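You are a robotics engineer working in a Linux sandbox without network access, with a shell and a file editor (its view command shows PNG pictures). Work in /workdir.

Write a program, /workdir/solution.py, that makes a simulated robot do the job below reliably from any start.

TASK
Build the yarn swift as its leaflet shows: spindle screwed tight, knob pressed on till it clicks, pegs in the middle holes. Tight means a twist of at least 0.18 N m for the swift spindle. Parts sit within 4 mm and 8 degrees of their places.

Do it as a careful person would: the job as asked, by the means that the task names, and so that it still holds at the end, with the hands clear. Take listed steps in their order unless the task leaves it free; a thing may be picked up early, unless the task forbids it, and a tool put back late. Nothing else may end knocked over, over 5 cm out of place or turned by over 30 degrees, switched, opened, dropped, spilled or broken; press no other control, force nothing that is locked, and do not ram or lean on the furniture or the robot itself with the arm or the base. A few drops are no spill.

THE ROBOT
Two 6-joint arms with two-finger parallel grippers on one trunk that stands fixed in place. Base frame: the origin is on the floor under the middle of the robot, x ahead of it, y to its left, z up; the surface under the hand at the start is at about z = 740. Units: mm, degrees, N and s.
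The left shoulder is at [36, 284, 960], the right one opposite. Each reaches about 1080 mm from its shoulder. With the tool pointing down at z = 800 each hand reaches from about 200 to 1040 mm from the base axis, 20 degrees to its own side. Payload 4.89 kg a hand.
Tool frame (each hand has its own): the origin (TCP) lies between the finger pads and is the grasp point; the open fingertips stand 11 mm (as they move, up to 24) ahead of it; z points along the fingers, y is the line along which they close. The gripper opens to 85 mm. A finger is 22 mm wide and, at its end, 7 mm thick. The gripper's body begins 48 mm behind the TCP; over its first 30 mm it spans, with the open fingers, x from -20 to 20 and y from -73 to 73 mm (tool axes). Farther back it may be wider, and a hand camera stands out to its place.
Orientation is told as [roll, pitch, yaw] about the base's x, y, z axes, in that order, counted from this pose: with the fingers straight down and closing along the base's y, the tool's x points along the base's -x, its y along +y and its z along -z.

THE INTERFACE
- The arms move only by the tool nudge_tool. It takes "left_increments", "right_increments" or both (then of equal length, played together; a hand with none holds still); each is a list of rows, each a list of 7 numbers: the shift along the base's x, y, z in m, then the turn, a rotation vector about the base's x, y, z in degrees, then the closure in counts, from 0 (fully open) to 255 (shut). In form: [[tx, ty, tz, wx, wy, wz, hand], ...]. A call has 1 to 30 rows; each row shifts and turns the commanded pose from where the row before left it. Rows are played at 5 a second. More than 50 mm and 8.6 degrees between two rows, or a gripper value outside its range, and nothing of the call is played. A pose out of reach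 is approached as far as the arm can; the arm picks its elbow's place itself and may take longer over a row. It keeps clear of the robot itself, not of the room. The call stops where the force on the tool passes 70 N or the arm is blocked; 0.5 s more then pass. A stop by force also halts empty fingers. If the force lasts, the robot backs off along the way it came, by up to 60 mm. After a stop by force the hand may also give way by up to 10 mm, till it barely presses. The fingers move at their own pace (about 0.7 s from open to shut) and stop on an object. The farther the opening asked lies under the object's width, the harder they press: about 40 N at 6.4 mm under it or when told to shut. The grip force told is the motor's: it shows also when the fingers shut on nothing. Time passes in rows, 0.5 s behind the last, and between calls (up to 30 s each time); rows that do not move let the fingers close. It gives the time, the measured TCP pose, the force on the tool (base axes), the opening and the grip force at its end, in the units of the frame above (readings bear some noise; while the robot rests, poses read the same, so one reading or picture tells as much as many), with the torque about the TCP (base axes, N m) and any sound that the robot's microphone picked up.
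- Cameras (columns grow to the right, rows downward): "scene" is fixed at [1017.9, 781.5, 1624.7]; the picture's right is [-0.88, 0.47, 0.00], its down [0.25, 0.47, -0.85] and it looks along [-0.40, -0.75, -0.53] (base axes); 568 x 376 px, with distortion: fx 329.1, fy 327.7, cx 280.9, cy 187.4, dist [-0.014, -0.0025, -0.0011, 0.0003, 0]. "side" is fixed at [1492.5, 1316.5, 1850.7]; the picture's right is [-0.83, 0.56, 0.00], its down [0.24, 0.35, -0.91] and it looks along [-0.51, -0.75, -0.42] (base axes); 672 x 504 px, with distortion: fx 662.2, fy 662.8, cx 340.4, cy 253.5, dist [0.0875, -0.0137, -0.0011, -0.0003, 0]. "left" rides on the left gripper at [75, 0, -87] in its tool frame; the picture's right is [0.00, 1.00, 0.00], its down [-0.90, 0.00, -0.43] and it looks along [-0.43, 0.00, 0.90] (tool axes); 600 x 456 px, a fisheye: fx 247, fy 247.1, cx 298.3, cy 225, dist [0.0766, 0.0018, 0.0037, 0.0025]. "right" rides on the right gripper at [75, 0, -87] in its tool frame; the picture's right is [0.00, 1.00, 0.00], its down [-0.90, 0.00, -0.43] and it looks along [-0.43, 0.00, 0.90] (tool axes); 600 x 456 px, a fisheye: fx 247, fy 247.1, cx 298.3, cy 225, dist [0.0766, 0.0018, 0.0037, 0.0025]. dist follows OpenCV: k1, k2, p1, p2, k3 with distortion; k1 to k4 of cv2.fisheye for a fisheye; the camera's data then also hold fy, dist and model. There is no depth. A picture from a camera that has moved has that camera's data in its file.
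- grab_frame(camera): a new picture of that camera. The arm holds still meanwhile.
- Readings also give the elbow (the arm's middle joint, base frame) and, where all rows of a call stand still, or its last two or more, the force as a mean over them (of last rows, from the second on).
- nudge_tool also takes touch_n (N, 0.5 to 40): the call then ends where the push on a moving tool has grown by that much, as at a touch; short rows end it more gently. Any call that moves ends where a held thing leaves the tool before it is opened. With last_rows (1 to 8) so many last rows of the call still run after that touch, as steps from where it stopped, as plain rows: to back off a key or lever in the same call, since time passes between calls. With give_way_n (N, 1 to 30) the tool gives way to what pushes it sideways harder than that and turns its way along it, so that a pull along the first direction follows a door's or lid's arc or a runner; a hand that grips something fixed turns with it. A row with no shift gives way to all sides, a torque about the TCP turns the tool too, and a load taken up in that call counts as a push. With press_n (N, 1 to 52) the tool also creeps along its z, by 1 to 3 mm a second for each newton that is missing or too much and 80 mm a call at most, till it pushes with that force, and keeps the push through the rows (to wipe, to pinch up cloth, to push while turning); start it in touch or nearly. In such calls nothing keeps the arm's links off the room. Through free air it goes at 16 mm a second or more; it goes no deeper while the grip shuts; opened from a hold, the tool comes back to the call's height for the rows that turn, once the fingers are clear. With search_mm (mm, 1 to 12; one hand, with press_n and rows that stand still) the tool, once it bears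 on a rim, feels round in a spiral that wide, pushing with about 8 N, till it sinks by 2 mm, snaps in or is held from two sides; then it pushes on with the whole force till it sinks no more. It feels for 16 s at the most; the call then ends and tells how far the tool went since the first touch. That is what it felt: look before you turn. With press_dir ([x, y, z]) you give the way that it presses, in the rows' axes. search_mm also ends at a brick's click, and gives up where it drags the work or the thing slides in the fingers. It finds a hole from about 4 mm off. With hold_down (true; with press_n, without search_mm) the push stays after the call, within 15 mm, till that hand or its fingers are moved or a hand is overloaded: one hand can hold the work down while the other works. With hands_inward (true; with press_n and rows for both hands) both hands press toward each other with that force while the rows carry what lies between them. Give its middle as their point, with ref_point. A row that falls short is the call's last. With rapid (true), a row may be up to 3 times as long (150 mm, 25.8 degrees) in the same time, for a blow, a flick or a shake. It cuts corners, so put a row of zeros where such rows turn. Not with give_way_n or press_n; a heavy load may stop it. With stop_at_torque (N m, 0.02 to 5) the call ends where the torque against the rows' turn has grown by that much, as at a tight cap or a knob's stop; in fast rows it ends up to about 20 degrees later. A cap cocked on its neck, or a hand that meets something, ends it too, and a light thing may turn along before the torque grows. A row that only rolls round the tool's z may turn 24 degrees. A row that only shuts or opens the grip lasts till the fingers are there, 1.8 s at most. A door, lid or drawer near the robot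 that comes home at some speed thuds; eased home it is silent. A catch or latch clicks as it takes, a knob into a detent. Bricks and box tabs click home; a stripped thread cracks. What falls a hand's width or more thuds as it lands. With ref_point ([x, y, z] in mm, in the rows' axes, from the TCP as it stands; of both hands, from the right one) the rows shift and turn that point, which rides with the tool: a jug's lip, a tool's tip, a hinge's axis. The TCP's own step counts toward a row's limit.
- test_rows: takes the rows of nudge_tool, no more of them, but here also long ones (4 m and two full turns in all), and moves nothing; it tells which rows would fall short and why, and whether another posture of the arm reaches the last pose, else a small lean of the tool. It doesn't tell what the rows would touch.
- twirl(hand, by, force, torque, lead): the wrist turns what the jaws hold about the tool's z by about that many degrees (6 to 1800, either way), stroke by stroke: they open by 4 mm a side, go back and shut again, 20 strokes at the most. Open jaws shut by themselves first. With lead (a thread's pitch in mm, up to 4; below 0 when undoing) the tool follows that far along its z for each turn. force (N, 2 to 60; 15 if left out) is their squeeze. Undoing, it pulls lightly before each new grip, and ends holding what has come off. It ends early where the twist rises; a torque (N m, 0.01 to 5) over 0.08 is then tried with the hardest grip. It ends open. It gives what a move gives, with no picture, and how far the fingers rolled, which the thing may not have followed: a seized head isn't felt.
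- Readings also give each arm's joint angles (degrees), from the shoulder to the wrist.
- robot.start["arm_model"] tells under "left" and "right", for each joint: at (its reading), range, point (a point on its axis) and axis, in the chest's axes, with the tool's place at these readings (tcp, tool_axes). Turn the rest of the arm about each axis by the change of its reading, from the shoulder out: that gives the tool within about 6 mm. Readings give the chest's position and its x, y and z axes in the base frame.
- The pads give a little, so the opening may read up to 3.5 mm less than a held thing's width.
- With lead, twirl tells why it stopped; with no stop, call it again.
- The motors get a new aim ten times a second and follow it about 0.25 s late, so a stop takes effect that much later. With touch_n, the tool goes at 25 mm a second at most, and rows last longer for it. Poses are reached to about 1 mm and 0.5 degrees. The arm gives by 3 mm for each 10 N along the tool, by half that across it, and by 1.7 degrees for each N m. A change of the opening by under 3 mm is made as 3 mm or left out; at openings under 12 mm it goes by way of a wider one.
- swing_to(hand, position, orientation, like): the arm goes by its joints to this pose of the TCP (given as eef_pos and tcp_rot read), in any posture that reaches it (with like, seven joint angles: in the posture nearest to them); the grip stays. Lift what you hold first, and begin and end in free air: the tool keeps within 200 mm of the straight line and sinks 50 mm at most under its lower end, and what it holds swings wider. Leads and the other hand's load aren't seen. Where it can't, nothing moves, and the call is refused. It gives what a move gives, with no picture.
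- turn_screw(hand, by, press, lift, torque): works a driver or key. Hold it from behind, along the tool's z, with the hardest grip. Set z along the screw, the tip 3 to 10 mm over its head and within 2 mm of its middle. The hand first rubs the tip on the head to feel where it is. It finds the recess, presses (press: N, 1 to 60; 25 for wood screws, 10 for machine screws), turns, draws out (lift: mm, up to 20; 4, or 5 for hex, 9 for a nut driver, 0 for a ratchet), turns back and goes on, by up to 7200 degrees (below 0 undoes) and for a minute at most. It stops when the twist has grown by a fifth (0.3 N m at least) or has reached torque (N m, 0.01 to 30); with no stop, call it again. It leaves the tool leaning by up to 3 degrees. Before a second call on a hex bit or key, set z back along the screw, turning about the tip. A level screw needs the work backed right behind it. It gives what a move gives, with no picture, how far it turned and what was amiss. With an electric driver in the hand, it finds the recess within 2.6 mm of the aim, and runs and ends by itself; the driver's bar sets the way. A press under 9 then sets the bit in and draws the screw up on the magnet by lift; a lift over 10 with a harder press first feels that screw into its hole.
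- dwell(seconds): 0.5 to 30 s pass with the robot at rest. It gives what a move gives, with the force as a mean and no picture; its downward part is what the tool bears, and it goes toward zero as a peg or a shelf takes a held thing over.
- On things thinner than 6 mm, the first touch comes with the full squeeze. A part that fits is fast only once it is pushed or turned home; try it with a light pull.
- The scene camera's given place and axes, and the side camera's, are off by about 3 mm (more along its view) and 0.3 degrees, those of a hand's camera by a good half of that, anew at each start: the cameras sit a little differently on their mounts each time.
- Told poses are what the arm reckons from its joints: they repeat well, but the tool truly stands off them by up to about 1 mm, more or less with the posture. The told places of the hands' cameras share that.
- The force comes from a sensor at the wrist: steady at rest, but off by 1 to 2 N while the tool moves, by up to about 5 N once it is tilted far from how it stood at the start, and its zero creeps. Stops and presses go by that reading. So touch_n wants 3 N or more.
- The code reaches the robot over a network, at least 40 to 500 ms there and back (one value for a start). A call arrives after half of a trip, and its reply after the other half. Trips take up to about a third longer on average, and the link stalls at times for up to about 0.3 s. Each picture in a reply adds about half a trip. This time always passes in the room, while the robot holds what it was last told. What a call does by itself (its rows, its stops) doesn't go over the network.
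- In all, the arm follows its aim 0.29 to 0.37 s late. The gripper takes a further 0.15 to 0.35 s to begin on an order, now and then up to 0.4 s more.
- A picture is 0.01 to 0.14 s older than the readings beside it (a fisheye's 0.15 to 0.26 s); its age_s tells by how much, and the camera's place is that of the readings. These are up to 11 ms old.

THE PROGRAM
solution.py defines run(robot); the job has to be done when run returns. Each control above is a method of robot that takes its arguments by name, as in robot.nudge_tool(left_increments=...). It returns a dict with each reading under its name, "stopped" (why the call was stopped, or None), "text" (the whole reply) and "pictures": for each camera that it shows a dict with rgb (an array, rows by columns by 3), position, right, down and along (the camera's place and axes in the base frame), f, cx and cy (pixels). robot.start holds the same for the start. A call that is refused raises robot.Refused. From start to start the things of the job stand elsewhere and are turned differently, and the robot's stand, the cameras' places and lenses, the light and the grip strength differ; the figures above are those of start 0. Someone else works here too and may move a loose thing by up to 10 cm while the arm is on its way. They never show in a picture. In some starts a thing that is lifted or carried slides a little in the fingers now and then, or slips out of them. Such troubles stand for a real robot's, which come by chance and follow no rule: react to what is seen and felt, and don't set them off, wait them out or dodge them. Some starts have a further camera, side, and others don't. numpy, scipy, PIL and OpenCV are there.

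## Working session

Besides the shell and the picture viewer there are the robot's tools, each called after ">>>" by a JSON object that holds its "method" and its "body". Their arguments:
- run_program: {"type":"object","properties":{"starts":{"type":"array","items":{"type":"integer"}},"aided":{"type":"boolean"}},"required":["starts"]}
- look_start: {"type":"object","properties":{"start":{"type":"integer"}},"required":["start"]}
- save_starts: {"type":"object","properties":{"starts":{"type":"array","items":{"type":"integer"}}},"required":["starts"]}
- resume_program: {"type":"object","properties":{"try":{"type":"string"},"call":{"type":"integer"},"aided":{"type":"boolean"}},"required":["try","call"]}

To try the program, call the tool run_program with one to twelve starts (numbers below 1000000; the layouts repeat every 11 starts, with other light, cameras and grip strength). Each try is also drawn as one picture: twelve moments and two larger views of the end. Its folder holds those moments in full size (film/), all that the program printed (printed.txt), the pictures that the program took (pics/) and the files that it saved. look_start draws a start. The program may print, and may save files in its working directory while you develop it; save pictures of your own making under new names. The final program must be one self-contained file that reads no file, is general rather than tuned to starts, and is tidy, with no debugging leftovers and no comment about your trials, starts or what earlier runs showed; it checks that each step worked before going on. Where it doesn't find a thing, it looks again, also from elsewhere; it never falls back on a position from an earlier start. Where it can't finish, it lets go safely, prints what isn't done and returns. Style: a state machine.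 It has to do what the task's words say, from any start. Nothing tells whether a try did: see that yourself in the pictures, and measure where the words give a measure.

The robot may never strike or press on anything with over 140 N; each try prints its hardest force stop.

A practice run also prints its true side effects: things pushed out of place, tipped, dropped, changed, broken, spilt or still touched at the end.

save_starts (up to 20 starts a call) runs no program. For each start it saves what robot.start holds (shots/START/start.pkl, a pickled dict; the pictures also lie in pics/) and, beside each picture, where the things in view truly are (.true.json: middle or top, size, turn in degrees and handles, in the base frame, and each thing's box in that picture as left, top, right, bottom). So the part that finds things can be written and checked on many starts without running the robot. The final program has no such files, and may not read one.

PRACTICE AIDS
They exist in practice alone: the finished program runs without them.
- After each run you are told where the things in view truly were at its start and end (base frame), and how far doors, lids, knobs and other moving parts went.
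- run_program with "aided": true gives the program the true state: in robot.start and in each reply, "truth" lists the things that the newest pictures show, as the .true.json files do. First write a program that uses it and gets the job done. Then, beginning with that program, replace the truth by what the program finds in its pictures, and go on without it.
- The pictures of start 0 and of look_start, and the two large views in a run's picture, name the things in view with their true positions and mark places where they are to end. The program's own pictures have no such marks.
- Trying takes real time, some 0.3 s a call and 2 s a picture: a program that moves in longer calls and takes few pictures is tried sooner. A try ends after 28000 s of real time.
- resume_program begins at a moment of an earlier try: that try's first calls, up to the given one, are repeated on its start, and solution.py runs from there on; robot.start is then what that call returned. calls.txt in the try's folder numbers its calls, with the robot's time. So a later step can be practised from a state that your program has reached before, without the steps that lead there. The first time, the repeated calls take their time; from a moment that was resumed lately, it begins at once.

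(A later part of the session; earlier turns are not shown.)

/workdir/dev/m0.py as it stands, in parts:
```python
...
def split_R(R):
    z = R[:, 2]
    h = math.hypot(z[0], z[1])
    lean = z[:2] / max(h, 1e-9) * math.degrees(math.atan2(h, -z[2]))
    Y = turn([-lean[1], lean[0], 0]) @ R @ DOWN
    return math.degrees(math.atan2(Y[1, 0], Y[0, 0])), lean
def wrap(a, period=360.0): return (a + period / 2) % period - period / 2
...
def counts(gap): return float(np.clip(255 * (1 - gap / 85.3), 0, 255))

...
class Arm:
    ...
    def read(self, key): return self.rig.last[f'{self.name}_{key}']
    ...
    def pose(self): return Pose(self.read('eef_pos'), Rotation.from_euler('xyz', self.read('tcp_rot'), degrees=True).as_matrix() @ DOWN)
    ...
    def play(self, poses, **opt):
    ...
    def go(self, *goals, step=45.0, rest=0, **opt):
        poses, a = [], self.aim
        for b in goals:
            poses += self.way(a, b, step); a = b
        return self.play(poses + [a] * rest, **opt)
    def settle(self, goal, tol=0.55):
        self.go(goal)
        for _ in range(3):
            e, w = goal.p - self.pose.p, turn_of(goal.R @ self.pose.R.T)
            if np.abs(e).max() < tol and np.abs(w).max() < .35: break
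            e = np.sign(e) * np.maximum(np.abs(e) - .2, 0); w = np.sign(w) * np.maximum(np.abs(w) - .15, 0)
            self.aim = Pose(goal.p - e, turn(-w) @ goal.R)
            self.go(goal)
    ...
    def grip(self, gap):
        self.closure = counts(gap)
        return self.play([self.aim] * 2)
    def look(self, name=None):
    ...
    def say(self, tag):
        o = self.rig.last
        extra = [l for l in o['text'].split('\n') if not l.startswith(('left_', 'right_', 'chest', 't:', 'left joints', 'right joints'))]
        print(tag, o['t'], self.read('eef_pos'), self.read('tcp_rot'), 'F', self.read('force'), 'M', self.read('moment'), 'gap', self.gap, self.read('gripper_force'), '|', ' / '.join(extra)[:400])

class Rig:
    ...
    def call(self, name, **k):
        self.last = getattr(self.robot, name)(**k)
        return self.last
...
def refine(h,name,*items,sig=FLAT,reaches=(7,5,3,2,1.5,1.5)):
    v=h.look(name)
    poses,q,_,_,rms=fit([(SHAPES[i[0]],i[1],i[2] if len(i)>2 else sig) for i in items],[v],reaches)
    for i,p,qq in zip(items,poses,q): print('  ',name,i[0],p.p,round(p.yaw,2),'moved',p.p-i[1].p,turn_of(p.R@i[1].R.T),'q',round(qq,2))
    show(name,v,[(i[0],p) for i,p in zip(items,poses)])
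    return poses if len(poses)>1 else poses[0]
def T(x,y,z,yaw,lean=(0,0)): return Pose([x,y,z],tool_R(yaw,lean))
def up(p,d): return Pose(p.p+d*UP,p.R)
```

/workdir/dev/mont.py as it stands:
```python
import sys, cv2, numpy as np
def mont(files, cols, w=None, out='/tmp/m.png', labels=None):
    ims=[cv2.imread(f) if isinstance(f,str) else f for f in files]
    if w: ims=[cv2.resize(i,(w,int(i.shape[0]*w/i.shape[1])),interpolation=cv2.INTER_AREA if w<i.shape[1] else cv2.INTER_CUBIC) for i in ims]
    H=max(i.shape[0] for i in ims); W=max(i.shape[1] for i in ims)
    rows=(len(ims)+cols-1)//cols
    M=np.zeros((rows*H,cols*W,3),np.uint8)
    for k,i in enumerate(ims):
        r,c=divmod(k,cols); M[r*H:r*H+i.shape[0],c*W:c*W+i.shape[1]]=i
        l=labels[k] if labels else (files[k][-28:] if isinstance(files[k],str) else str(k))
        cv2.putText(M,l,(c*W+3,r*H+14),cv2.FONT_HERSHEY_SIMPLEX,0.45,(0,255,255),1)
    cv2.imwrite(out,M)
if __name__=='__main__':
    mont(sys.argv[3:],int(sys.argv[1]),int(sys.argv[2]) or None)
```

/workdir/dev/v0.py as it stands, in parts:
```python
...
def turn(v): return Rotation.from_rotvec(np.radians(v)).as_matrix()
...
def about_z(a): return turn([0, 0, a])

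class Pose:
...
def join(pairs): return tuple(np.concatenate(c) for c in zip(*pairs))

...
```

>>> {"method": "resume_program", "body": {"try": "007_start4", "call": 90, "aided": true}}

```text
start 4: the program ran to its end; ended at 166 s after 12 calls; force stops 0; side effects: none; picture: runs/008_start4/film.png
truly, at the start (base frame, mm): lower swift foot middle [671.0, 17.0, 750.0], turned 113.0 degrees; upper swift foot middle [819.0, 139.0, 750.0], turned -78.0 degrees; bearing washer middle [319.0, 193.0, 744.0], turned -125.0 degrees; swift arm middle [902.0, 51.0, 748.0], turned -87.0 degrees; swift arm middle [978.0, 2.0, 748.0], turned -85.0 degrees; swift peg middle [397.0, 199.0, 788.0], turned -159.0 degrees; yarn roller middle [531.0, 144.0, 762.0], turned -158.0 degrees; swift peg middle [413.0, 157.0, 788.0], turned -159.0 degrees; yarn roller middle [333.0, -107.0, 762.0], turned -53.0 degrees; swift peg middle [430.0, 115.0, 788.0], turned -159.0 degrees; yarn roller middle [301.0, 9.0, 762.0], turned -86.0 degrees; swift peg middle [446.0, 73.0, 788.0], turned -159.0 degrees; yarn roller middle [305.0, 68.0, 762.0], turned -178.0 degrees; swift spindle middle [409.0, -97.0, 755.0], turned -8.0 degrees; swift knob middle [680.0, 239.0, 750.0], turned -30.0 degrees; yarn swift leaflet middle [662.0, -250.0, 873.0], turned 178.0 degrees
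truly, at the end (base frame, mm): lower swift foot middle [670.0, 18.0, 750.0], turned 113.0 degrees; upper swift foot middle [670.0, 18.0, 750.0], turned 23.0 degrees; bearing washer middle [319.0, 193.0, 744.0], turned -125.0 degrees; swift arm middle [902.0, 51.0, 748.0], turned -87.0 degrees; swift arm middle [978.0, 2.0, 748.0], turned -85.0 degrees; swift peg middle [397.0, 199.0, 788.0], turned -159.0 degrees; yarn roller middle [531.0, 144.0, 762.0], turned -158.0 degrees; swift peg middle [413.0, 157.0, 788.0], turned -159.0 degrees; yarn roller middle [333.0, -107.0, 762.0], turned -53.0 degrees; swift peg middle [430.0, 115.0, 788.0], turned -159.0 degrees; yarn roller middle [301.0, 9.0, 762.0], turned -86.0 degrees; swift peg middle [446.0, 73.0, 788.0], turned -159.0 degrees; yarn roller middle [305.0, 68.0, 762.0], turned -178.0 degrees; swift spindle middle [670.0, 18.0, 784.0], turned 70.0 degrees; swift knob middle [680.0, 239.0, 750.0], turned -30.0 degrees; yarn swift leaflet middle [662.0, -250.0, 873.0], turned 178.0 degrees
ank and bears again, or is held from two sides; the commanded pose is now the measured one
hub [670.84  16.99 774.98]
open 155.9 [660.6, 20.9, 788.4] [0.7, -36.4, -20.2] F [-2.4, -2.0, -0.4] M [0.2, -0.28, 0.19] gap 44.7 0.1 | 
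[{'name': 'lower swift foot', 'centre': [670.0, 18.0, 750.0], 'size': [240.0, 32.0, 20.0], 'yaw': 113.0, 'tilt': 0, 'foot_top_z': [740.0, 760.0]}, {'name': 'upper swift foot', 'centre': [670.0, 18.0, 750.0], 'size': [240.0, 32.0, 20.0], 'yaw': 23.0, 'tilt': 0, 'foot_top_z': [740.0, 760.0]}, {'name': 'bearing washer', 'centre': [319.0, 193.0, 744.0], 'size': [32.0, 30.0, 8.0], 'yaw': -125.0, 'tilt': 0, 'foot_top_z': [740.0, 748.0]}, {'name': 'swift arm', 'centre': [902.0, 51.0, 748.0], 'size': [280.0, 28.0, 16.0], 'yaw': -87.0, 'tilt': 0, 'foot_top_z': [740.0, 756.0]}, {'name': 'swift arm', 'centre': [978.0, 2.0, 748.0], 'size': [280.0, 28.0, 16.0], 'yaw': -85.0, 'tilt': 180, 'foot_top_z': [740.0, 756.0]}, {'name': 'swift peg', 'centre': [397.0, 199.0, 788.0], 'size': [18.0, 18.0, 75.0], 'yaw': -159.0, 'tilt': 0, 'foot_top_z': [751.0, 826.0]}, {'name': 'yarn roller', 'centre': [531.0, 144.0, 762.0], 'size': [30.0, 30.0, 45.0], 'yaw': -158.0, 'tilt': 0, 'foot_top_z': [740.0, 785.0]}, {'name': 'swift peg', 'centre': [413.0, 157.0, 788.0], 'size': [18.0, 18.0, 75.0], 'yaw': -159.0, 'tilt': 0, 'foot_top_z': [751.0, 826.0]}, {'name': 'yarn roller', 'centre': [333.0, -107.0, 762.0], 'size': [30.0, 30.0, 45.0], 'yaw': -53.0, 'tilt': 0, 'foot_top_z': [740.0, 785.0]}, {'name': 'swift peg', 'centre': [430.0, 115.0, 788.0], 'size': [18.0, 18.0, 75.0], 'yaw': -159.0, 'tilt': 0, 'foot_top_z': [751.0, 826.0]}, {'name': 'yarn roller', 'centre': [301.0, 9.0, 762.0], 'size': [30.0, 30.0, 45.0], 'yaw': -86.0, 'tilt': 0, 'foot_top_z': [740.0, 785.0]}, {'name': 'swift peg', 'centre': [446.0, 73.0, 788.0], 'size': [18.0, 18.0, 75.0], 'yaw': -159.0, 'tilt': 0, 'foot_top_z': [751.0, 826.0]}, {'name': 'yarn roller', 'centre': [305.0, 68.0, 762.0], 'size': [30.0, 30.0, 45.0], 'yaw': -178.0, 'tilt':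 0, 'foot_top_z': [740.0, 785.0]}, {'name': 'swift spindle', 'centre': [670.0, 18.0, 784.0], 'size': [30.0, 29.0, 67.0], 'yaw': 70.0, 'tilt': 0, 'foot_top_z': [750.0, 817.0]}, {'name': 'swift knob', 'centre': [680.0, 239.0, 750.0], 'size': [26.0, 25.0, 20.0], 'yaw': -30.0, 'tilt': 0, 'foot_top_z': [740.0, 760.0]}, {'name': 'yarn swift leaflet', 'centre': [662.0, -250.0, 873.0], 'size': [420.0, 193.0, 265.0], 'yaw': 178.0, 'tilt': 0, 'foot_top_z': [740.0, 1005.0]}]
```

```bash
cd /workdir && cut -c1-700 runs/008_start4/printed.txt | head -8; tail -3 runs/008_start4/calls.txt; python3 dev/mont.py 3 600 runs/008_start4/t0.jpg runs/008_start4/t1.jpg runs/008_start4/t2.jpg
cat > dev/e3.py <<'EOF'
def tr(r,*names):
    for t in r.last.get('truth',[]):
        if any(n in t['name'] for n in names): print('    truth',t['name'],t['centre'],t['yaw'],t['tilt'],t['foot_top_z'])
def run(robot):
    r=Rig(robot); h=r.left; h.mount=Pose([1.92,-.1,-1.63],turn([.01,.3,-.08])) 
    sp=Pose([670,18,774]); low=Pose([670,18,750],about_z(113.15)); upp=Pose(low.p,about_z(23)@FL)
    sp,upp,low=refine(h,'t3',('spindle',sp,[3,3,2,1,1,.1]),('foot',upp),('foot',low))
    c=(upp.p+low.p)/2
    g=T(c[0],c[1],793,-20)
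    h.settle(up(g,20)); h.settle(g); h.say('at')
    for k in range(4):
        o=r.call('twirl',hand='left',by=720,force=15,torque=.27,lead=1.25); h.say('twirl'); h.aim=h.pose; h.closure=counts(h.gap)
        h.look(f'tw{k}'); tr(r,'spindle','foot')
        if 'twist' in o['text'] and 'ros' in o['text']: break
EOF
cat dev/v0.py dev/m0.py dev/e3.py > solution.py
```

```text
[]
start 148.7 [660.5, 21.2, 797.4] [1.0, -36.1, -20.4] F [-1.2, -0.8, 0.2] M [0.04, -0.25, 0.09] gap 29.9 44.0 | 
search 152.0 [660.6, 20.9, 788.4] [0.7, -36.4, -20.2] F [-2.3, -1.9, 0.0] M [0.17, -0.31, 0.17] gap 29.9 44.1 | the left tool went since the first touch: [0.4, -0.3, -9.0] / stopped in row 2 (left hand): it sank and bears again, or is held from two sides; the commanded pose is now the measured one
hub [670.84  16.99 774.98]
open 155.9 [660.6, 20.9, 788.4] [0.7, -36.4, -20.2] F [-2.4, -2.0, -0.4] M [0.2, -0.28, 0.19] gap 44.7 0.1 | 
[{'name': 'lower swift foot', 'centre': [670.0, 18.0, 750.0], 'size': [240.0, 32.0, 20.0], 'yaw': 113.0, 'tilt': 0, 'foot_top_z': [740.0, 760.0]}, {'name': 'upper swift foot', 'centre': [670.0, 18.0, 750.0], 'size': [240.0, 32.0, 20.0], 'yaw': 23.0, 'tilt': 0, 'foot_top_z': [740.0, 760.0]}, {'name': 'bearing washer', 'centre': [319.0, 193.0, 744.0], 'size': [32.0, 30.0, 8.0], 'yaw': -125.0, 'tilt': 0, 'foot_top_z': [740.0, 748.0]}, {'name': 'swift arm', 'centre': [902.0, 51.0, 748.0], 'size': [280.0, 28.0, 16.0], 'yaw': -87.0, 'tilt': 0, 'foot_top_z': [740.0, 756.0]}, {'name': 'swift arm', 'centre': [978.0, 2.0, 748.0], 'size': [280.0, 28.0, 16.0], 'yaw': -85.0, 'tilt': 180, 'foot_top_z': [7
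100 164.1 s nudge_tool
101 165.5 s nudge_tool
102 165.9 s grab_frame
```

View /tmp/m.png

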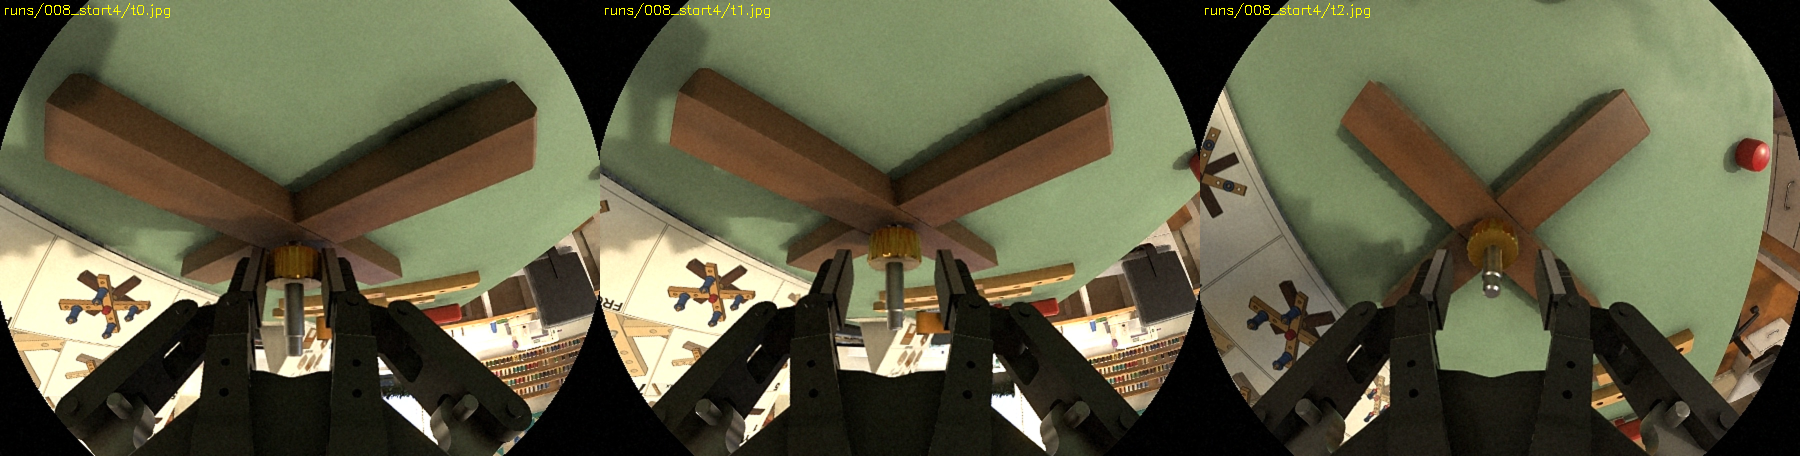

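>>> {"method": "resume_program", "body": {"try": "008_start4", "call": 101, "aided": true}}

```text
start 4: the program ran to its end; ended at 430 s after 16 calls; force stops 0; side effects: none; picture: runs/009_start4/film.png
truly, at the start (base frame, mm): lower swift foot middle [671.0, 17.0, 750.0], turned 113.0 degrees; upper swift foot middle [819.0, 139.0, 750.0], turned -78.0 degrees; bearing washer middle [319.0, 193.0, 744.0], turned -125.0 degrees; swift arm middle [902.0, 51.0, 748.0], turned -87.0 degrees; swift arm middle [978.0, 2.0, 748.0], turned -85.0 degrees; swift peg middle [397.0, 199.0, 788.0], turned -159.0 degrees; yarn roller middle [531.0, 144.0, 762.0], turned -158.0 degrees; swift peg middle [413.0, 157.0, 788.0], turned -159.0 degrees; yarn roller middle [333.0, -107.0, 762.0], turned -53.0 degrees; swift peg middle [430.0, 115.0, 788.0], turned -159.0 degrees; yarn roller middle [301.0, 9.0, 762.0], turned -86.0 degrees; swift peg middle [446.0, 73.0, 788.0], turned -159.0 degrees; yarn roller middle [305.0, 68.0, 762.0], turned -178.0 degrees; swift spindle middle [409.0, -97.0, 755.0], turned -8.0 degrees; swift knob middle [680.0, 239.0, 750.0], turned -30.0 degrees; yarn swift leaflet middle [662.0, -250.0, 873.0], turned 178.0 degrees
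truly, at the end (base frame, mm): lower swift foot middle [672.0, 17.0, 750.0], turned 119.0 degrees; upper swift foot middle [672.0, 17.0, 750.0], turned 30.0 degrees; bearing washer middle [319.0, 193.0, 744.0], turned -125.0 degrees; swift arm middle [902.0, 51.0, 748.0], turned -87.0 degrees; swift arm middle [978.0, 2.0, 748.0], turned -85.0 degrees; swift peg middle [397.0, 199.0, 788.0], turned -159.0 degrees; yarn roller middle [531.0, 144.0, 762.0], turned -158.0 degrees; swift peg middle [413.0, 157.0, 788.0], turned -159.0 degrees; yarn roller middle [333.0, -107.0, 762.0], turned -53.0 degrees; swift peg middle [430.0, 115.0, 788.0], turned -159.0 degrees; yarn roller middle [301.0, 9.0, 762.0], turned -86.0 degrees; swift peg middle [446.0, 73.0, 788.0], turned -159.0 degrees; yarn roller middle [305.0, 68.0, 762.0], turned -178.0 degrees; swift spindle middle [672.0, 17.0, 777.0], turned -1.0 degrees; swift knob middle [680.0, 239.0, 750.0], turned -30.0 degrees; peg block middle [431.0, 110.0, 753.0], turned -159.0 degrees
   t3 spindle [670.28  17.28 774.11] 0.0 moved [ 0.28 -0.72  0.11] [ 0.07 -0.15  0.  ] q 0.7
   t3 foot [669.45  16.91 749.92] 23.41 moved [-0.55 -1.09 -0.08] [-0.   -0.    0.41] q 0.89
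   t3 foot [670.42  16.85 749.84] 113.32 moved [ 0.42 -1.15 -0.16] [-0.   -0.    0.17] q 0.83
at 170.2 [669.8, 17.1, 792.5] [0.1, 0.2, -19.9] F [-0.6, 0.2, 0.1] M [-0.04, -0.07, 0.02] gap 44.7 0.0 | 
twirl 225.6 [669.7, 16.8, 790.5] [0.1, 0.1, -19.8] F [-0.8, -1.1, 0.3] M [0.14, -0.1, -0.01] gap 44.7 0.1 | fingers rolled: 720.0 / strokes: 6
    truth lower swift foot [669.0, 18.0, 750.0] 112.0 0 [740.0, 760.0]
    truth upper swift foot [669.0, 18.0, 750.0] 23.0 0 [740.0, 760.0]
    truth swift spindle [669.0, 18.0, 781.0] 70.0 0 [748.0, 815.0]
twirl 283.3 [670.4, 17.3, 789.3] [0.6, 0.2, -19.4] F [-0.8, -0.6, 0.1] M [0.08, -0.11, -0.02] gap 44.7 0.1 | fingers rolled: 720.0 / strokes: 6
    truth lower swift foot [670.0, 18.0, 750.0] 111.0 0 [740.0, 760.0]
    truth upper swift foot [670.0, 18.0, 750.0] 21.0 0 [740.0, 760.0]
    truth swift spindle [670.0, 18.0, 779.0] 71.0 0 [745.0, 812.0]
twirl 354.2 [670.9, 17.0, 789.1] [0.6, -0.2, -18.4] F [-0.8, 0.1, 0.6] M [-0.06, -0.1, 0.0] gap 44.7 0.1 | fingers rolled: 720.0 / strokes: 7
    truth lower swift foot [672.0, 17.0, 750.0] 167.0 0 [740.0, 760.0]
    truth upper swift foot [672.0, 17.0, 750.0] 78.0 0 [740.0, 760.0]
    truth swift spindle [672.0, 17.0, 777.0] 48.0 0 [744.0, 811.0]
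twirl 427.6 [671.9, 16.7, 788.3] [-0.6, 0.6, 179.5] F [-1.2, -0.4, -0.3] M [0.03, -0.2, -0.01] gap 44.5 0.1 | fingers rolled: 700.0 / strokes: 9
    truth lower swift foot [672.0, 17.0, 750.0] 119.0 0 [740.0, 760.0]
    truth upper swift foot [672.0, 17.0, 750.0] 30.0 0 [740.0, 760.0]
    truth swift spindle [672.0, 17.0, 777.0] -1.0 0 [744.0, 811.0]
```

```bash
cd /workdir && tail -4 runs/009_start4/calls.txt; cat >> dev/m0.py <<'EOF'
def tr(r,*names):
    print('    truth',' | '.join(f"{t['name']} {t['centre']} {t['yaw']} {t['tilt']} {t['foot_top_z']}" for t in r.last.get('truth',[]) if any(n in t['name'] for n in names)))
EOF
cat > dev/e3.py <<'EOF'
def run(robot):
    r=Rig(robot); h=r.left; h.mount=Pose([1.92,-.1,-1.63],turn([.01,.3,-.08])) 
    h.go(T(671.9,16.7,788,100)); h.say('at'); print(h.read('joint angles'))
    h.grip(0); h.say('grip')
    def roll(a,n,**k):
        ps=[Pose(h.aim.p,h.aim.R@about_z(a*(i+1))) for i in range(n)]
        return h.play(ps+[ps[-1]]*2,**k)
    h.play([h.aim]*4,press_n=25); h.say('press'); tr(r,'spindle','foot')
    for k in range(14):
        roll(2,3,press_n=25); h.say('turn'); tr(r,'spindle','foot')
        if abs(h.read('moment')[2])>.5: break
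    for k in range(8):
        roll(-1,2,press_n=25); h.say('back'); tr(r,'spindle','foot')
EOF
cat dev/v0.py dev/m0.py dev/e3.py > solution.py
```

```text
114 355.9 s grab_frame
115 427.6 s twirl
116 428.9 s nudge_tool
117 429.3 s grab_frame
```

>>> {"method": "resume_program", "body": {"try": "009_start4", "call": 116, "aided": true}}

```text
start 4: the program ran to its end; ended at 468 s after 17 calls; force stops 0; side effects: swift foot a is still touched; swift foot b is still touched; swift spindle is still touched; picture: runs/010_start4/film.png
truly, at the start (base frame, mm): lower swift foot middle [671.0, 17.0, 750.0], turned 113.0 degrees; upper swift foot middle [819.0, 139.0, 750.0], turned -78.0 degrees; bearing washer middle [319.0, 193.0, 744.0], turned -125.0 degrees; swift arm middle [902.0, 51.0, 748.0], turned -87.0 degrees; swift arm middle [978.0, 2.0, 748.0], turned -85.0 degrees; swift peg middle [397.0, 199.0, 788.0], turned -159.0 degrees; yarn roller middle [531.0, 144.0, 762.0], turned -158.0 degrees; swift peg middle [413.0, 157.0, 788.0], turned -159.0 degrees; yarn roller middle [333.0, -107.0, 762.0], turned -53.0 degrees; swift peg middle [430.0, 115.0, 788.0], turned -159.0 degrees; yarn roller middle [301.0, 9.0, 762.0], turned -86.0 degrees; swift peg middle [446.0, 73.0, 788.0], turned -159.0 degrees; yarn roller middle [305.0, 68.0, 762.0], turned -178.0 degrees; swift spindle middle [409.0, -97.0, 755.0], turned -8.0 degrees; swift knob middle [680.0, 239.0, 750.0], turned -30.0 degrees; yarn swift leaflet middle [662.0, -250.0, 873.0], turned 178.0 degrees
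truly, at the end (base frame, mm): lower swift foot middle [672.0, 17.0, 750.0], turned 120.0 degrees; upper swift foot middle [672.0, 17.0, 750.0], turned 30.0 degrees; bearing washer middle [319.0, 193.0, 744.0], turned -125.0 degrees; swift arm middle [902.0, 51.0, 748.0], turned -87.0 degrees; swift arm middle [978.0, 2.0, 748.0], turned -85.0 degrees; swift peg middle [397.0, 199.0, 788.0], turned -159.0 degrees; yarn roller middle [531.0, 144.0, 762.0], turned -158.0 degrees; swift peg middle [413.0, 157.0, 788.0], turned -159.0 degrees; yarn roller middle [333.0, -107.0, 762.0], turned -53.0 degrees; swift peg middle [430.0, 115.0, 788.0], turned -159.0 degrees; yarn roller middle [301.0, 9.0, 762.0], turned -86.0 degrees; swift peg middle [446.0, 73.0, 788.0], turned -159.0 degrees; yarn roller middle [305.0, 68.0, 762.0], turned -178.0 degrees; swift spindle middle [672.0, 17.0, 777.0], turned 6.0 degrees; swift knob middle [680.0, 239.0, 750.0], turned -30.0 degrees; peg block middle [431.0, 110.0, 753.0], turned -159.0 degrees
17.0, 750.0] 30.0 0 [740.0, 760.0] | swift spindle [672.0, 17.0, 777.0] -4.0 0 [744.0, 811.0]
back 454.3 [671.8, 15.0, 784.4] [-0.1, 0.1, 71.3] F [-6.9, -0.7, 25.6] M [0.33, 0.62, -0.16] gap 29.1 43.7 | 
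    truth lower swift foot [672.0, 17.0, 750.0] 119.0 0 [740.0, 760.0] | upper swift foot [672.0, 17.0, 750.0] 30.0 0 [740.0, 760.0] | swift spindle [672.0, 17.0, 777.0] -4.0 0 [744.0, 811.0]
back 456.3 [671.9, 15.4, 784.4] [-0.1, 0.1, 73.2] F [-7.7, -0.5, 26.9] M [0.35, 0.4, -0.44] gap 29.1 43.8 | 
    truth lower swift foot [672.0, 17.0, 750.0] 119.0 0 [740.0, 760.0] | upper swift foot [672.0, 17.0, 750.0] 30.0 0 [740.0, 760.0] | swift spindle [672.0, 17.0, 777.0] -4.0 0 [744.0, 811.0]
back 458.1 [671.8, 15.5, 784.1] [-0.1, 0.1, 74.9] F [-5.9, 0.6, 24.9] M [0.26, 0.21, -0.55] gap 29.1 42.9 | 
    truth lower swift foot [672.0, 17.0, 750.0] 119.0 0 [740.0, 760.0] | upper swift foot [672.0, 17.0, 750.0] 30.0 0 [740.0, 760.0] | swift spindle [672.0, 17.0, 777.0] -4.0 0 [744.0, 811.0]
back 460.0 [671.9, 15.6, 784.1] [-0.1, 0.0, 76.8] F [-5.3, 1.3, 27.2] M [0.22, 0.72, -0.5] gap 29.1 43.7 | 
    truth lower swift foot [672.0, 17.0, 750.0] 119.0 0 [740.0, 760.0] | upper swift foot [672.0, 17.0, 750.0] 30.0 0 [740.0, 760.0] | swift spindle [672.0, 17.0, 777.0] -2.0 0 [744.0, 811.0]
back 462.0 [671.9, 15.7, 784.1] [-0.1, 0.0, 79.1] F [-4.2, 0.2, 21.4] M [0.08, -0.3, -0.29] gap 29.1 44.5 | 
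    truth lower swift foot [672.0, 17.0, 750.0] 119.0 0 [740.0, 760.0] | upper swift foot [672.0, 17.0, 750.0] 30.0 0 [740.0, 760.0] | swift spindle [672.0, 17.0, 777.0] 0.0 0 [744.0, 811.0]
back 463.8 [672.0, 15.7, 784.1] [-0.1, 0.0, 81.3] F [-6.1, 1.4, 24.2] M [0.04, -0.36, -0.26] gap 29.6 44.0 | 
    truth lower swift foot [672.0, 17.0, 750.0] 119.0 0 [740.0, 760.0] | upper swift foot [672.0, 17.0, 750.0] 30.0 0 [740.0, 760.0] | swift spindle [672.0, 17.0, 777.0] 2.0 0 [744.0, 811.0]
back 465.7 [672.0, 15.7, 784.1] [-0.1, 0.0, 83.2] F [-5.8, 0.9, 23.0] M [0.08, -0.39, -0.17] gap 29.6 44.0 | 
    truth lower swift foot [672.0, 17.0, 750.0] 119.0 0 [740.0, 760.0] | upper swift foot [672.0, 17.0, 750.0] 30.0 0 [740.0, 760.0] | swift spindle [672.0, 17.0, 777.0] 4.0 0 [744.0, 811.0]
back 467.6 [672.2, 15.8, 784.1] [-0.1, 0.1, 85.7] F [-5.1, 1.0, 26.6] M [0.25, 0.53, -0.16] gap 29.6 43.5 | 
    truth lower swift foot [672.0, 17.0, 750.0] 120.0 0 [740.0, 760.0] | upper swift foot [672.0, 17.0, 750.0] 30.0 0 [740.0, 760.0] | swift spindle [672.0, 17.0, 777.0] 6.0 0 [744.0, 811.0]
```

```bash
cd /workdir; cut -c1-330 runs/010_start4/printed.txt
```

```text
at 438.3 [671.9, 16.8, 788.1] [0.1, -0.1, 100.0] F [-1.1, 0.1, -1.0] M [-0.03, -0.15, -0.02] gap 44.5 0.1 | 
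[22.9, 45.4, 0.0, 80.2, 125.5, 90.1, 122.9]
grip 440.2 [671.7, 16.7, 788.2] [0.0, -0.2, 99.9] F [-0.8, -0.5, -0.8] M [0.13, -0.36, -0.03] gap 29.1 44.0 | 
press 442.1 [671.8, 16.7, 788.2] [-0.1, -0.1, 99.9] F [-8.6, 3.8, 26.0] M [0.09, 0.04, 0.02] gap 29.1 43.8 | 
    truth lower swift foot [672.0, 17.0, 750.0] 119.0 0 [740.0, 760.0] | upper swift foot [672.0, 17.0, 750.0] 30.0 0 [740.0, 760.0] | swift spindle [672.0, 17.0, 777.0] -2.0 0 [744.0, 811.0]
turn 444.1 [672.2, 16.4, 786.2] [-0.3, 0.2, 94.5] F [-5.2, 0.9, 23.9] M [-0.02, 0.02, 0.3] gap 29.6 44.0 | 
    truth lower swift foot [672.0, 17.0, 750.0] 119.0 0 [740.0, 760.0] | upper swift foot [672.0, 17.0, 750.0] 30.0 0 [740.0, 760.0] | swift spindle [672.0, 17.0, 777.0] -2.0 0 [744.0, 811.0]
turn 446.2 [672.2, 16.1, 784.5] [-0.2, -0.1, 88.1] F [-4.6, 0.5, 23.6] M [-0.03, 0.12, 0.23] gap 29.9 44.1 | 
    truth lower swift foot [672.0, 17.0, 750.0] 119.0 0 [740.0, 760.0] | upper swift foot [672.0, 17.0, 750.0] 30.0 0 [740.0, 760.0] | swift spindle [672.0, 17.0, 777.0] -2.0 0 [744.0, 811.0]
turn 448.2 [672.1, 15.0, 784.4] [-0.1, 0.2, 82.6] F [-5.4, -2.8, 24.3] M [0.05, 0.4, 0.38] gap 29.9 43.3 | 
    truth lower swift foot [672.0, 17.0, 750.0] 119.0 0 [740.0, 760.0] | upper swift foot [672.0, 17.0, 750.0] 30.0 0 [740.0, 760.0] | swift spindle [672.0, 17.0, 777.0] -3.0 0 [744.0, 811.0]
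turn 450.4 [671.9, 15.1, 784.4] [-0.1, 0.1, 76.6] F [-7.2, -0.9, 24.9] M [0.18, 0.62, 0.3] gap 29.1 43.8 | 
    truth lower swift foot [672.0, 17.0, 750.0] 119.0 0 [740.0, 760.0] | upper swift foot [672.0, 17.0, 750.0] 30.0 0 [740.0, 760.0] | swift spindle [672.0, 17.0, 777.0] -3.0 0 [744.0, 811.0]
turn 452.5 [671.7, 15.0, 784.4] [-0.1, 0.2, 71.2] F [-6.2, -3.1, 27.0] M [0.2, 0.42, 0.56] gap 29.1 44.1 | 
    truth lower swift foot [672.0, 17.0, 750.0] 119.0 0 [740.0, 760.0] | upper swift foot [672.0, 17.0, 750.0] 30.0 0 [740.0, 760.0] | swift spindle [672.0, 17.0, 777.0] -4.0 0 [744.0, 811.0]
back 454.3 [671.8, 15.0, 784.4] [-0.1, 0.1, 71.3] F [-6.9, -0.7, 25.6] M [0.33, 0.62, -0.16] gap 29.1 43.7 | 
    truth lower swift foot [672.0, 17.0, 750.0] 119.0 0 [740.0, 760.0] | upper swift foot [672.0, 17.0, 750.0] 30.0 0 [740.0, 760.0] | swift spindle [672.0, 17.0, 777.0] -4.0 0 [744.0, 811.0]
back 456.3 [671.9, 15.4, 784.4] [-0.1, 0.1, 73.2] F [-7.7, -0.5, 26.9] M [0.35, 0.4, -0.44] gap 29.1 43.8 | 
    truth lower swift foot [672.0, 17.0, 750.0] 119.0 0 [740.0, 760.0] | upper swift foot [672.0, 17.0, 750.0] 30.0 0 [740.0, 760.0] | swift spindle [672.0, 17.0, 777.0] -4.0 0 [744.0, 811.0]
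back 458.1 [671.8, 15.5, 784.1] [-0.1, 0.1, 74.9] F [-5.9, 0.6, 24.9] M [0.26, 0.21, -0.55] gap 29.1 42.9 | 
    truth lower swift foot [672.0, 17.0, 750.0] 119.0 0 [740.0, 760.0] | upper swift foot [672.0, 17.0, 750.0] 30.0 0 [740.0, 760.0] | swift spindle [672.0, 17.0, 777.0] -4.0 0 [744.0, 811.0]
back 460.0 [671.9, 15.6, 784.1] [-0.1, 0.0, 76.8] F [-5.3, 1.3, 27.2] M [0.22, 0.72, -0.5] gap 29.1 43.7 | 
    truth lower swift foot [672.0, 17.0, 750.0] 119.0 0 [740.0, 760.0] | upper swift foot [672.0, 17.0, 750.0] 30.0 0 [740.0, 760.0] | swift spindle [672.0, 17.0, 777.0] -2.0 0 [744.0, 811.0]
back 462.0 [671.9, 15.7, 784.1] [-0.1, 0.0, 79.1] F [-4.2, 0.2, 21.4] M [0.08, -0.3, -0.29] gap 29.1 44.5 | 
    truth lower swift foot [672.0, 17.0, 750.0] 119.0 0 [740.0, 760.0] | upper swift foot [672.0, 17.0, 750.0] 30.0 0 [740.0, 760.0] | swift spindle [672.0, 17.0, 777.0] 0.0 0 [744.0, 811.0]
back 463.8 [672.0, 15.7, 784.1] [-0.1, 0.0, 81.3] F [-6.1, 1.4, 24.2] M [0.04, -0.36, -0.26] gap 29.6 44.0 | 
    truth lower swift foot [672.0, 17.0, 750.0] 119.0 0 [740.0, 760.0] | upper swift foot [672.0, 17.0, 750.0] 30.0 0 [740.0, 760.0] | swift spindle [672.0, 17.0, 777.0] 2.0 0 [744.0, 811.0]
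back 465.7 [672.0, 15.7, 784.1] [-0.1, 0.0, 83.2] F [-5.8, 0.9, 23.0] M [0.08, -0.39, -0.17] gap 29.6 44.0 | 
    truth lower swift foot [672.0, 17.0, 750.0] 119.0 0 [740.0, 760.0] | upper swift foot [672.0, 17.0, 750.0] 30.0 0 [740.0, 760.0] | swift spindle [672.0, 17.0, 777.0] 4.0 0 [744.0, 811.0]
back 467.6 [672.2, 15.8, 784.1] [-0.1, 0.1, 85.7] F [-5.1, 1.0, 26.6] M [0.25, 0.53, -0.16] gap 29.6 43.5 | 
    truth lower swift foot [672.0, 17.0, 750.0] 120.0 0 [740.0, 760.0] | upper swift foot [672.0, 17.0, 750.0] 30.0 0 [740.0, 760.0] | swift spindle [672.0, 17.0, 777.0] 6.0 0 [744.0, 811.0]
```

```bash
cd /workdir && cat > dev/e3.py <<'EOF'
def run(robot):
    r=Rig(robot); h=r.left; h.mount=Pose([1.92,-.1,-1.63],turn([.01,.3,-.08])) 
    def st(tag):
        t={x['name']:x for x in r.last['truth']}
        print(tag,r.last['t'],'z',h.pose.p[2],'yaw',round(split_R(h.pose.R)[0],1),'F',h.force,'M',h.read('moment'),'gap',h.gap,'foot',t['upper swift foot']['yaw'],'rel',wrap(t['swift spindle']['yaw']-t['upper swift foot']['yaw']),(r.last['stopped'] or '')[:70], [l for l in r.last['text'].split('\n') if 'sound' in l or 'hear' in l])
    def roll(a,n,rest=0,**k):
        ps=[Pose(h.aim.p,h.aim.R@about_z(a*(i+1))) for i in range(n)]
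        return h.play(ps+[ps[-1]]*rest,**k)
    def regrip(z=790):
        h.grip(40); h.go(T(671.9,16.7,z,h.aim.yaw-180)); h.grip(0); st('grip')
    h.go(T(671.9,16.7,790,100)); h.grip(0); st('grip')
    for k in range(3): roll(2,2); st('free+')
    for k in range(4): roll(-2,2); st('free-')
    regrip()
    for k in range(4): roll(-2,2,press_n=12); st('p12-')
    regrip()
    for k in range(3): roll(-2,2); st('free-')
    for k in range(12): roll(2,2); st('free+')
    for p in (6,10,15):
        regrip()
        for k in range(4): roll(2,2,press_n=p); st(f'p{p}+')
    regrip()
    for t in (.2,.26,.32):
        roll(2,15,press_n=14,stop_at_torque=t); st(f'stop{t}'); regrip()
EOF
cat dev/v0.py dev/m0.py dev/e3.py > solution.py
```

```text
(no output)
```

>>> {"method": "resume_program", "body": {"try": "009_start4", "call": 116, "aided": true}}

```text
start 4: the program ran to its end; ended at 551 s after 71 calls; force stops 0; side effects: swift spindle is still touched; picture: runs/011_start4/film.png
truly, at the start (base frame, mm): lower swift foot middle [671.0, 17.0, 750.0], turned 113.0 degrees; upper swift foot middle [819.0, 139.0, 750.0], turned -78.0 degrees; bearing washer middle [319.0, 193.0, 744.0], turned -125.0 degrees; swift arm middle [902.0, 51.0, 748.0], turned -87.0 degrees; swift arm middle [978.0, 2.0, 748.0], turned -85.0 degrees; swift peg middle [397.0, 199.0, 788.0], turned -159.0 degrees; yarn roller middle [531.0, 144.0, 762.0], turned -158.0 degrees; swift peg middle [413.0, 157.0, 788.0], turned -159.0 degrees; yarn roller middle [333.0, -107.0, 762.0], turned -53.0 degrees; swift peg middle [430.0, 115.0, 788.0], turned -159.0 degrees; yarn roller middle [301.0, 9.0, 762.0], turned -86.0 degrees; swift peg middle [446.0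, 73.0, 788.0], turned -159.0 degrees; yarn roller middle [305.0, 68.0, 762.0], turned -178.0 degrees; swift spindle middle [409.0, -97.0, 755.0], turned -8.0 degrees; swift knob middle [680.0, 239.0, 750.0], turned -30.0 degrees; yarn swift leaflet middle [662.0, -250.0, 873.0], turned 178.0 degrees
truly, at the end (base frame, mm): lower swift foot middle [671.0, 17.0, 750.0], turned 100.0 degrees; upper swift foot middle [671.0, 17.0, 750.0], turned 11.0 degrees; bearing washer middle [319.0, 193.0, 744.0], turned -125.0 degrees; swift arm middle [902.0, 51.0, 748.0], turned -87.0 degrees; swift arm middle [978.0, 2.0, 748.0], turned -85.0 degrees; swift peg middle [397.0, 199.0, 788.0], turned -159.0 degrees; yarn roller middle [531.0, 144.0, 762.0], turned -158.0 degrees; swift peg middle [413.0, 157.0, 788.0], turned -159.0 degrees; yarn roller middle [333.0, -107.0, 762.0], turned -53.0 degrees; swift peg middle [430.0, 115.0, 788.0], turned -159.0 degrees; yarn roller middle [301.0, 9.0, 762.0], turned -86.0 degrees; swift peg middle [446.0, 73.0, 788.0], turned -159.0 degrees; yarn roller middle [305.0, 68.0, 762.0], turned -178.0 degrees; swift spindle middle [671.0, 17.0, 777.0], turned -28.0 degrees; swift knob middle [680.0, 239.0, 750.0], turned -30.0 degrees; peg block middle [431.0, 110.0, 753.0], turned -159.0 degrees
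.01, -0.11, 0.07] gap 29.1 foot 11.0 rel -30.0  []
grip 496.1 z 789.6 yaw 84.1 F [-2.4  0.6  0.9] M [-0.05, 0.03, -0.07] gap 29.1 foot 11.0 rel -30.0  []
p6+ 497.6 z 789.6 yaw 80.7 F [-2.5  0.1  5.4] M [0.05, 0.01, 0.46] gap 29.1 foot 10.0 rel -32.0  []
p6+ 499.1 z 789.5 yaw 77.0 F [-2.2  0.   6.4] M [0.04, 0.05, 0.49] gap 29.1 foot 10.0 rel -34.0  []
p6+ 500.5 z 789.4 yaw 73.0 F [-2.3  0.   4.7] M [-0.05, -0.05, 0.6] gap 29.6 foot 9.0 rel -36.0  []
p6+ 502.0 z 789.3 yaw 69.2 F [-3.8  0.5  8.2] M [-0.03, -0.22, 0.69] gap 29.6 foot 9.0 rel -38.0  []
grip 507.6 z 786.7 yaw 67.9 F [-1.8  0.   0. ] M [0.03, -0.45, 0.02] gap 29.6 foot 9.0 rel -38.0  []
p10+ 509.1 z 786.4 yaw 64.9 F [-3.9  0.4 11.5] M [0.16, -0.01, 0.46] gap 29.9 foot 9.0 rel -39.0  []
p10+ 510.6 z 785.8 yaw 60.6 F [-3.7  0.9 10.4] M [0.06, -0.11, 0.44] gap 29.9 foot 8.0 rel -38.0  []
p10+ 512.1 z 785.5 yaw 56.4 F [-3.  -0.1  7.9] M [0.12, -0.11, 0.35] gap 29.9 foot 8.0 rel -38.0  []
p10+ 513.6 z 785.3 yaw 52.4 F [-3.8  0.9  9.4] M [0.08, -0.18, 0.26] gap 29.6 foot 8.0 rel -39.0  []
grip 519.2 z 785.5 yaw 51.7 F [-1.9  0.9  0.2] M [-0.02, -0.25, -0.02] gap 29.6 foot 8.0 rel -39.0  []
p15+ 520.8 z 785.0 yaw 48.1 F [-6.8  3.2 19.5] M [0.03, -0.02, 0.17] gap 29.1 foot 8.0 rel -39.0  []
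p15+ 522.4 z 784.3 yaw 44.9 F [-5.1  2.  13.1] M [0.01, -0.08, 0.53] gap 29.1 foot 8.0 rel -39.0  []
p15+ 523.9 z 784.3 yaw 41.1 F [-6.6  2.7 15.9] M [-0.12, -0.15, 0.77] gap 29.6 foot 8.0 rel -39.0  []
p15+ 525.4 z 784.3 yaw 37.1 F [-6.8  1.6 16.7] M [0.09, -0.1, 0.57] gap 29.9 foot 8.0 rel -39.0  []
grip 531.2 z 784.7 yaw 36.0 F [ 0.4 -2.4  4.1] M [-0.02, -0.1, -0.02] gap 29.9 foot 8.0 rel -39.0  []
stop0.2 532.4 z 784.6 yaw 35.1 F [-0.4 -0.5  1. ] M [0.0, -0.1, -0.31] gap 29.9 foot 8.0 rel -39.0 stopped in row 2 (left hand): the torque grew by the amount asked; the []
grip 537.6 z 789.6 yaw 35.9 F [-1.3 -0.1 -0.8] M [-0.03, -0.32, -0.06] gap 29.9 foot 9.0 rel -40.0  []
stop0.26 538.9 z 789.3 yaw 35.2 F [-0.5  0.4  0.6] M [0.04, 0.0, -0.32] gap 29.9 foot 9.0 rel -39.0 stopped in row 3 (left hand): the torque grew by the amount asked; the []
grip 543.9 z 790.3 yaw 35.6 F [-2.4  0.6  0. ] M [-0.17, -0.22, -0.09] gap 29.9 foot 10.0 rel -40.0  []
stop0.32 545.3 z 790.1 yaw 34.9 F [-0.6  0.4  0.8] M [0.02, -0.06, -0.27] gap 29.9 foot 11.0 rel -40.0 stopped in row 3 (left hand): the torque grew by the amount asked; the []
grip 550.6 z 790.2 yaw 35.3 F [-1.2  0.2  0. ] M [0.22, 0.1, 0.02] gap 29.9 foot 11.0 rel -39.0  []
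```

```bash
cd /workdir; cut -c1-330 runs/011_start4/printed.txt
```

```text
grip 440.9 z 788.3 yaw 99.6 F [-1.6 -0.3 -0.8] M [0.13, -0.43, 0.01] gap 29.1 foot 30.0 rel -32.0  []
free+ 442.3 z 788.3 yaw 96.3 F [ 0.1  0.1 -0.2] M [0.01, -0.09, 0.06] gap 29.1 foot 27.0 rel -32.0  []
free+ 443.8 z 788.3 yaw 91.9 F [-1.3  0.   0.5] M [-0.1, 0.14, 0.07] gap 29.1 foot 23.0 rel -32.0  []
free+ 445.3 z 788.3 yaw 88.0 F [ 0.3 -0.7 -0.2] M [0.02, -0.09, 0.06] gap 29.1 foot 19.0 rel -32.0  []
free- 446.8 z 788.2 yaw 91.7 F [-0.7 -0.9 -0.2] M [-0.02, 0.13, -0.08] gap 29.1 foot 22.0 rel -32.0  []
free- 448.3 z 788.2 yaw 95.5 F [-0.7  0.   0. ] M [0.04, -0.3, -0.04] gap 29.1 foot 25.0 rel -32.0  []
free- 449.9 z 788.2 yaw 99.8 F [-1.3 -0.6 -1.4] M [-0.01, -0.16, -0.02] gap 29.1 foot 29.0 rel -32.0  []
free- 451.4 z 788.2 yaw 103.6 F [-1.3 -1.7 -1.1] M [0.12, -0.49, -0.19] gap 29.1 foot 32.0 rel -31.0  []
grip 456.8 z 788.1 yaw 103.8 F [-2.3 -0.5  0.3] M [0.18, -0.3, 0.05] gap 29.1 foot 33.0 rel -32.0  []
p12- 458.3 z 787.9 yaw 107.2 F [-6.6  3.5 15.3] M [0.06, -0.17, -0.37] gap 29.1 foot 33.0 rel -29.0  []
p12- 459.8 z 787.9 yaw 111.4 F [-3.3  2.1 10.8] M [0.06, -0.1, -0.23] gap 29.1 foot 33.0 rel -25.0  []
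p12- 461.3 z 787.8 yaw 115.3 F [-5.5  1.8 13.8] M [0.17, -0.15, -0.15] gap 29.1 foot 33.0 rel -22.0  []
p12- 462.9 z 787.8 yaw 119.4 F [-4.8  2.1 12. ] M [0.13, -0.23, -0.09] gap 29.1 foot 33.0 rel -18.0  []
grip 468.6 z 784.6 yaw 120.0 F [-0.7 -0.9 -0.7] M [-0.11, -0.05, 0.06] gap 29.1 foot 33.0 rel -17.0  []
free- 470.0 z 784.6 yaw 123.8 F [-0.2 -0.3 -0.2] M [-0.06, 0.06, -0.05] gap 29.1 foot 33.0 rel -14.0  []
free- 471.6 z 784.7 yaw 127.8 F [-1.1 -0.2  0.7] M [0.05, -0.02, -0.04] gap 29.1 foot 33.0 rel -10.0  []
free- 473.1 z 784.7 yaw 131.7 F [-1.9 -0.5  0.5] M [0.07, -0.17, -0.04] gap 29.1 foot 33.0 rel -6.0  []
free+ 474.6 z 784.7 yaw 128.0 F [-1.5  0.   0.5] M [-0.01, -0.13, 0.03] gap 29.1 foot 33.0 rel -9.0  []
free+ 476.1 z 784.6 yaw 124.1 F [-1.2  0.1  0.1] M [0.01, -0.06, 0.03] gap 29.1 foot 33.0 rel -13.0  []
free+ 477.5 z 784.6 yaw 119.9 F [-1.7 -0.2  0.4] M [0.17, -0.46, 0.04] gap 29.1 foot 33.0 rel -17.0  []
free+ 479.0 z 784.6 yaw 116.0 F [-0.6  1.5 -0.2] M [-0.18, 0.08, -0.01] gap 29.1 foot 31.0 rel -19.0  []
free+ 480.5 z 784.6 yaw 111.7 F [ 0.1  0.7 -0.7] M [0.03, -0.2, 0.03] gap 29.1 foot 29.0 rel -21.0  []
free+ 481.9 z 784.5 yaw 108.0 F [-1.5  0.7  0.1] M [-0.04, -0.04, 0.02] gap 29.1 foot 27.0 rel -23.0  []
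free+ 483.4 z 784.5 yaw 104.0 F [-0.9  0.2 -0.3] M [-0.16, -0.21, 0.09] gap 29.1 foot 27.0 rel -27.0  []
free+ 484.9 z 784.5 yaw 100.2 F [-1.5  0.2 -1. ] M [-0.09, -0.24, 0.13] gap 29.1 foot 25.0 rel -29.0  []
free+ 486.3 z 784.6 yaw 96.1 F [-0.9 -0.7 -1.2] M [-0.04, 0.05, 0.03] gap 29.1 foot 22.0 rel -30.0  []
free+ 487.8 z 784.5 yaw 92.1 F [-1.1 -0.4 -0.8] M [0.05, -0.22, 0.13] gap 29.1 foot 18.0 rel -29.0  []
free+ 489.3 z 784.5 yaw 88.0 F [-0.5 -0.1 -0.7] M [-0.13, -0.25, 0.06] gap 29.1 foot 15.0 rel -30.0  []
free+ 490.8 z 784.5 yaw 84.1 F [-0.4  0.  -0.2] M [-0.01, -0.11, 0.07] gap 29.1 foot 11.0 rel -30.0  []
grip 496.1 z 789.6 yaw 84.1 F [-2.4  0.6  0.9] M [-0.05, 0.03, -0.07] gap 29.1 foot 11.0 rel -30.0  []
p6+ 497.6 z 789.6 yaw 80.7 F [-2.5  0.1  5.4] M [0.05, 0.01, 0.46] gap 29.1 foot 10.0 rel -32.0  []
p6+ 499.1 z 789.5 yaw 77.0 F [-2.2  0.   6.4] M [0.04, 0.05, 0.49] gap 29.1 foot 10.0 rel -34.0  []
p6+ 500.5 z 789.4 yaw 73.0 F [-2.3  0.   4.7] M [-0.05, -0.05, 0.6] gap 29.6 foot 9.0 rel -36.0  []
p6+ 502.0 z 789.3 yaw 69.2 F [-3.8  0.5  8.2] M [-0.03, -0.22, 0.69] gap 29.6 foot 9.0 rel -38.0  []
grip 507.6 z 786.7 yaw 67.9 F [-1.8  0.   0. ] M [0.03, -0.45, 0.02] gap 29.6 foot 9.0 rel -38.0  []
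p10+ 509.1 z 786.4 yaw 64.9 F [-3.9  0.4 11.5] M [0.16, -0.01, 0.46] gap 29.9 foot 9.0 rel -39.0  []
p10+ 510.6 z 785.8 yaw 60.6 F [-3.7  0.9 10.4] M [0.06, -0.11, 0.44] gap 29.9 foot 8.0 rel -38.0  []
p10+ 512.1 z 785.5 yaw 56.4 F [-3.  -0.1  7.9] M [0.12, -0.11, 0.35] gap 29.9 foot 8.0 rel -38.0  []
p10+ 513.6 z 785.3 yaw 52.4 F [-3.8  0.9  9.4] M [0.08, -0.18, 0.26] gap 29.6 foot 8.0 rel -39.0  []
grip 519.2 z 785.5 yaw 51.7 F [-1.9  0.9  0.2] M [-0.02, -0.25, -0.02] gap 29.6 foot 8.0 rel -39.0  []
p15+ 520.8 z 785.0 yaw 48.1 F [-6.8  3.2 19.5] M [0.03, -0.02, 0.17] gap 29.1 foot 8.0 rel -39.0  []
p15+ 522.4 z 784.3 yaw 44.9 F [-5.1  2.  13.1] M [0.01, -0.08, 0.53] gap 29.1 foot 8.0 rel -39.0  []
p15+ 523.9 z 784.3 yaw 41.1 F [-6.6  2.7 15.9] M [-0.12, -0.15, 0.77] gap 29.6 foot 8.0 rel -39.0  []
p15+ 525.4 z 784.3 yaw 37.1 F [-6.8  1.6 16.7] M [0.09, -0.1, 0.57] gap 29.9 foot 8.0 rel -39.0  []
grip 531.2 z 784.7 yaw 36.0 F [ 0.4 -2.4  4.1] M [-0.02, -0.1, -0.02] gap 29.9 foot 8.0 rel -39.0  []
stop0.2 532.4 z 784.6 yaw 35.1 F [-0.4 -0.5  1. ] M [0.0, -0.1, -0.31] gap 29.9 foot 8.0 rel -39.0 stopped in row 2 (left hand): the torque grew by the amount asked; the []
grip 537.6 z 789.6 yaw 35.9 F [-1.3 -0.1 -0.8] M [-0.03, -0.32, -0.06] gap 29.9 foot 9.0 rel -40.0  []
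stop0.26 538.9 z 789.3 yaw 35.2 F [-0.5  0.4  0.6] M [0.04, 0.0, -0.32] gap 29.9 foot 9.0 rel -39.0 stopped in row 3 (left hand): the torque grew by the amount asked; the []
grip 543.9 z 790.3 yaw 35.6 F [-2.4  0.6  0. ] M [-0.17, -0.22, -0.09] gap 29.9 foot 10.0 rel -40.0  []
stop0.32 545.3 z 790.1 yaw 34.9 F [-0.6  0.4  0.8] M [0.02, -0.06, -0.27] gap 29.9 foot 11.0 rel -40.0 stopped in row 3 (left hand): the torque grew by the amount asked; the []
grip 550.6 z 790.2 yaw 35.3 F [-1.2  0.2  0. ] M [0.22, 0.1, 0.02] gap 29.9 foot 11.0 rel -39.0  []
```

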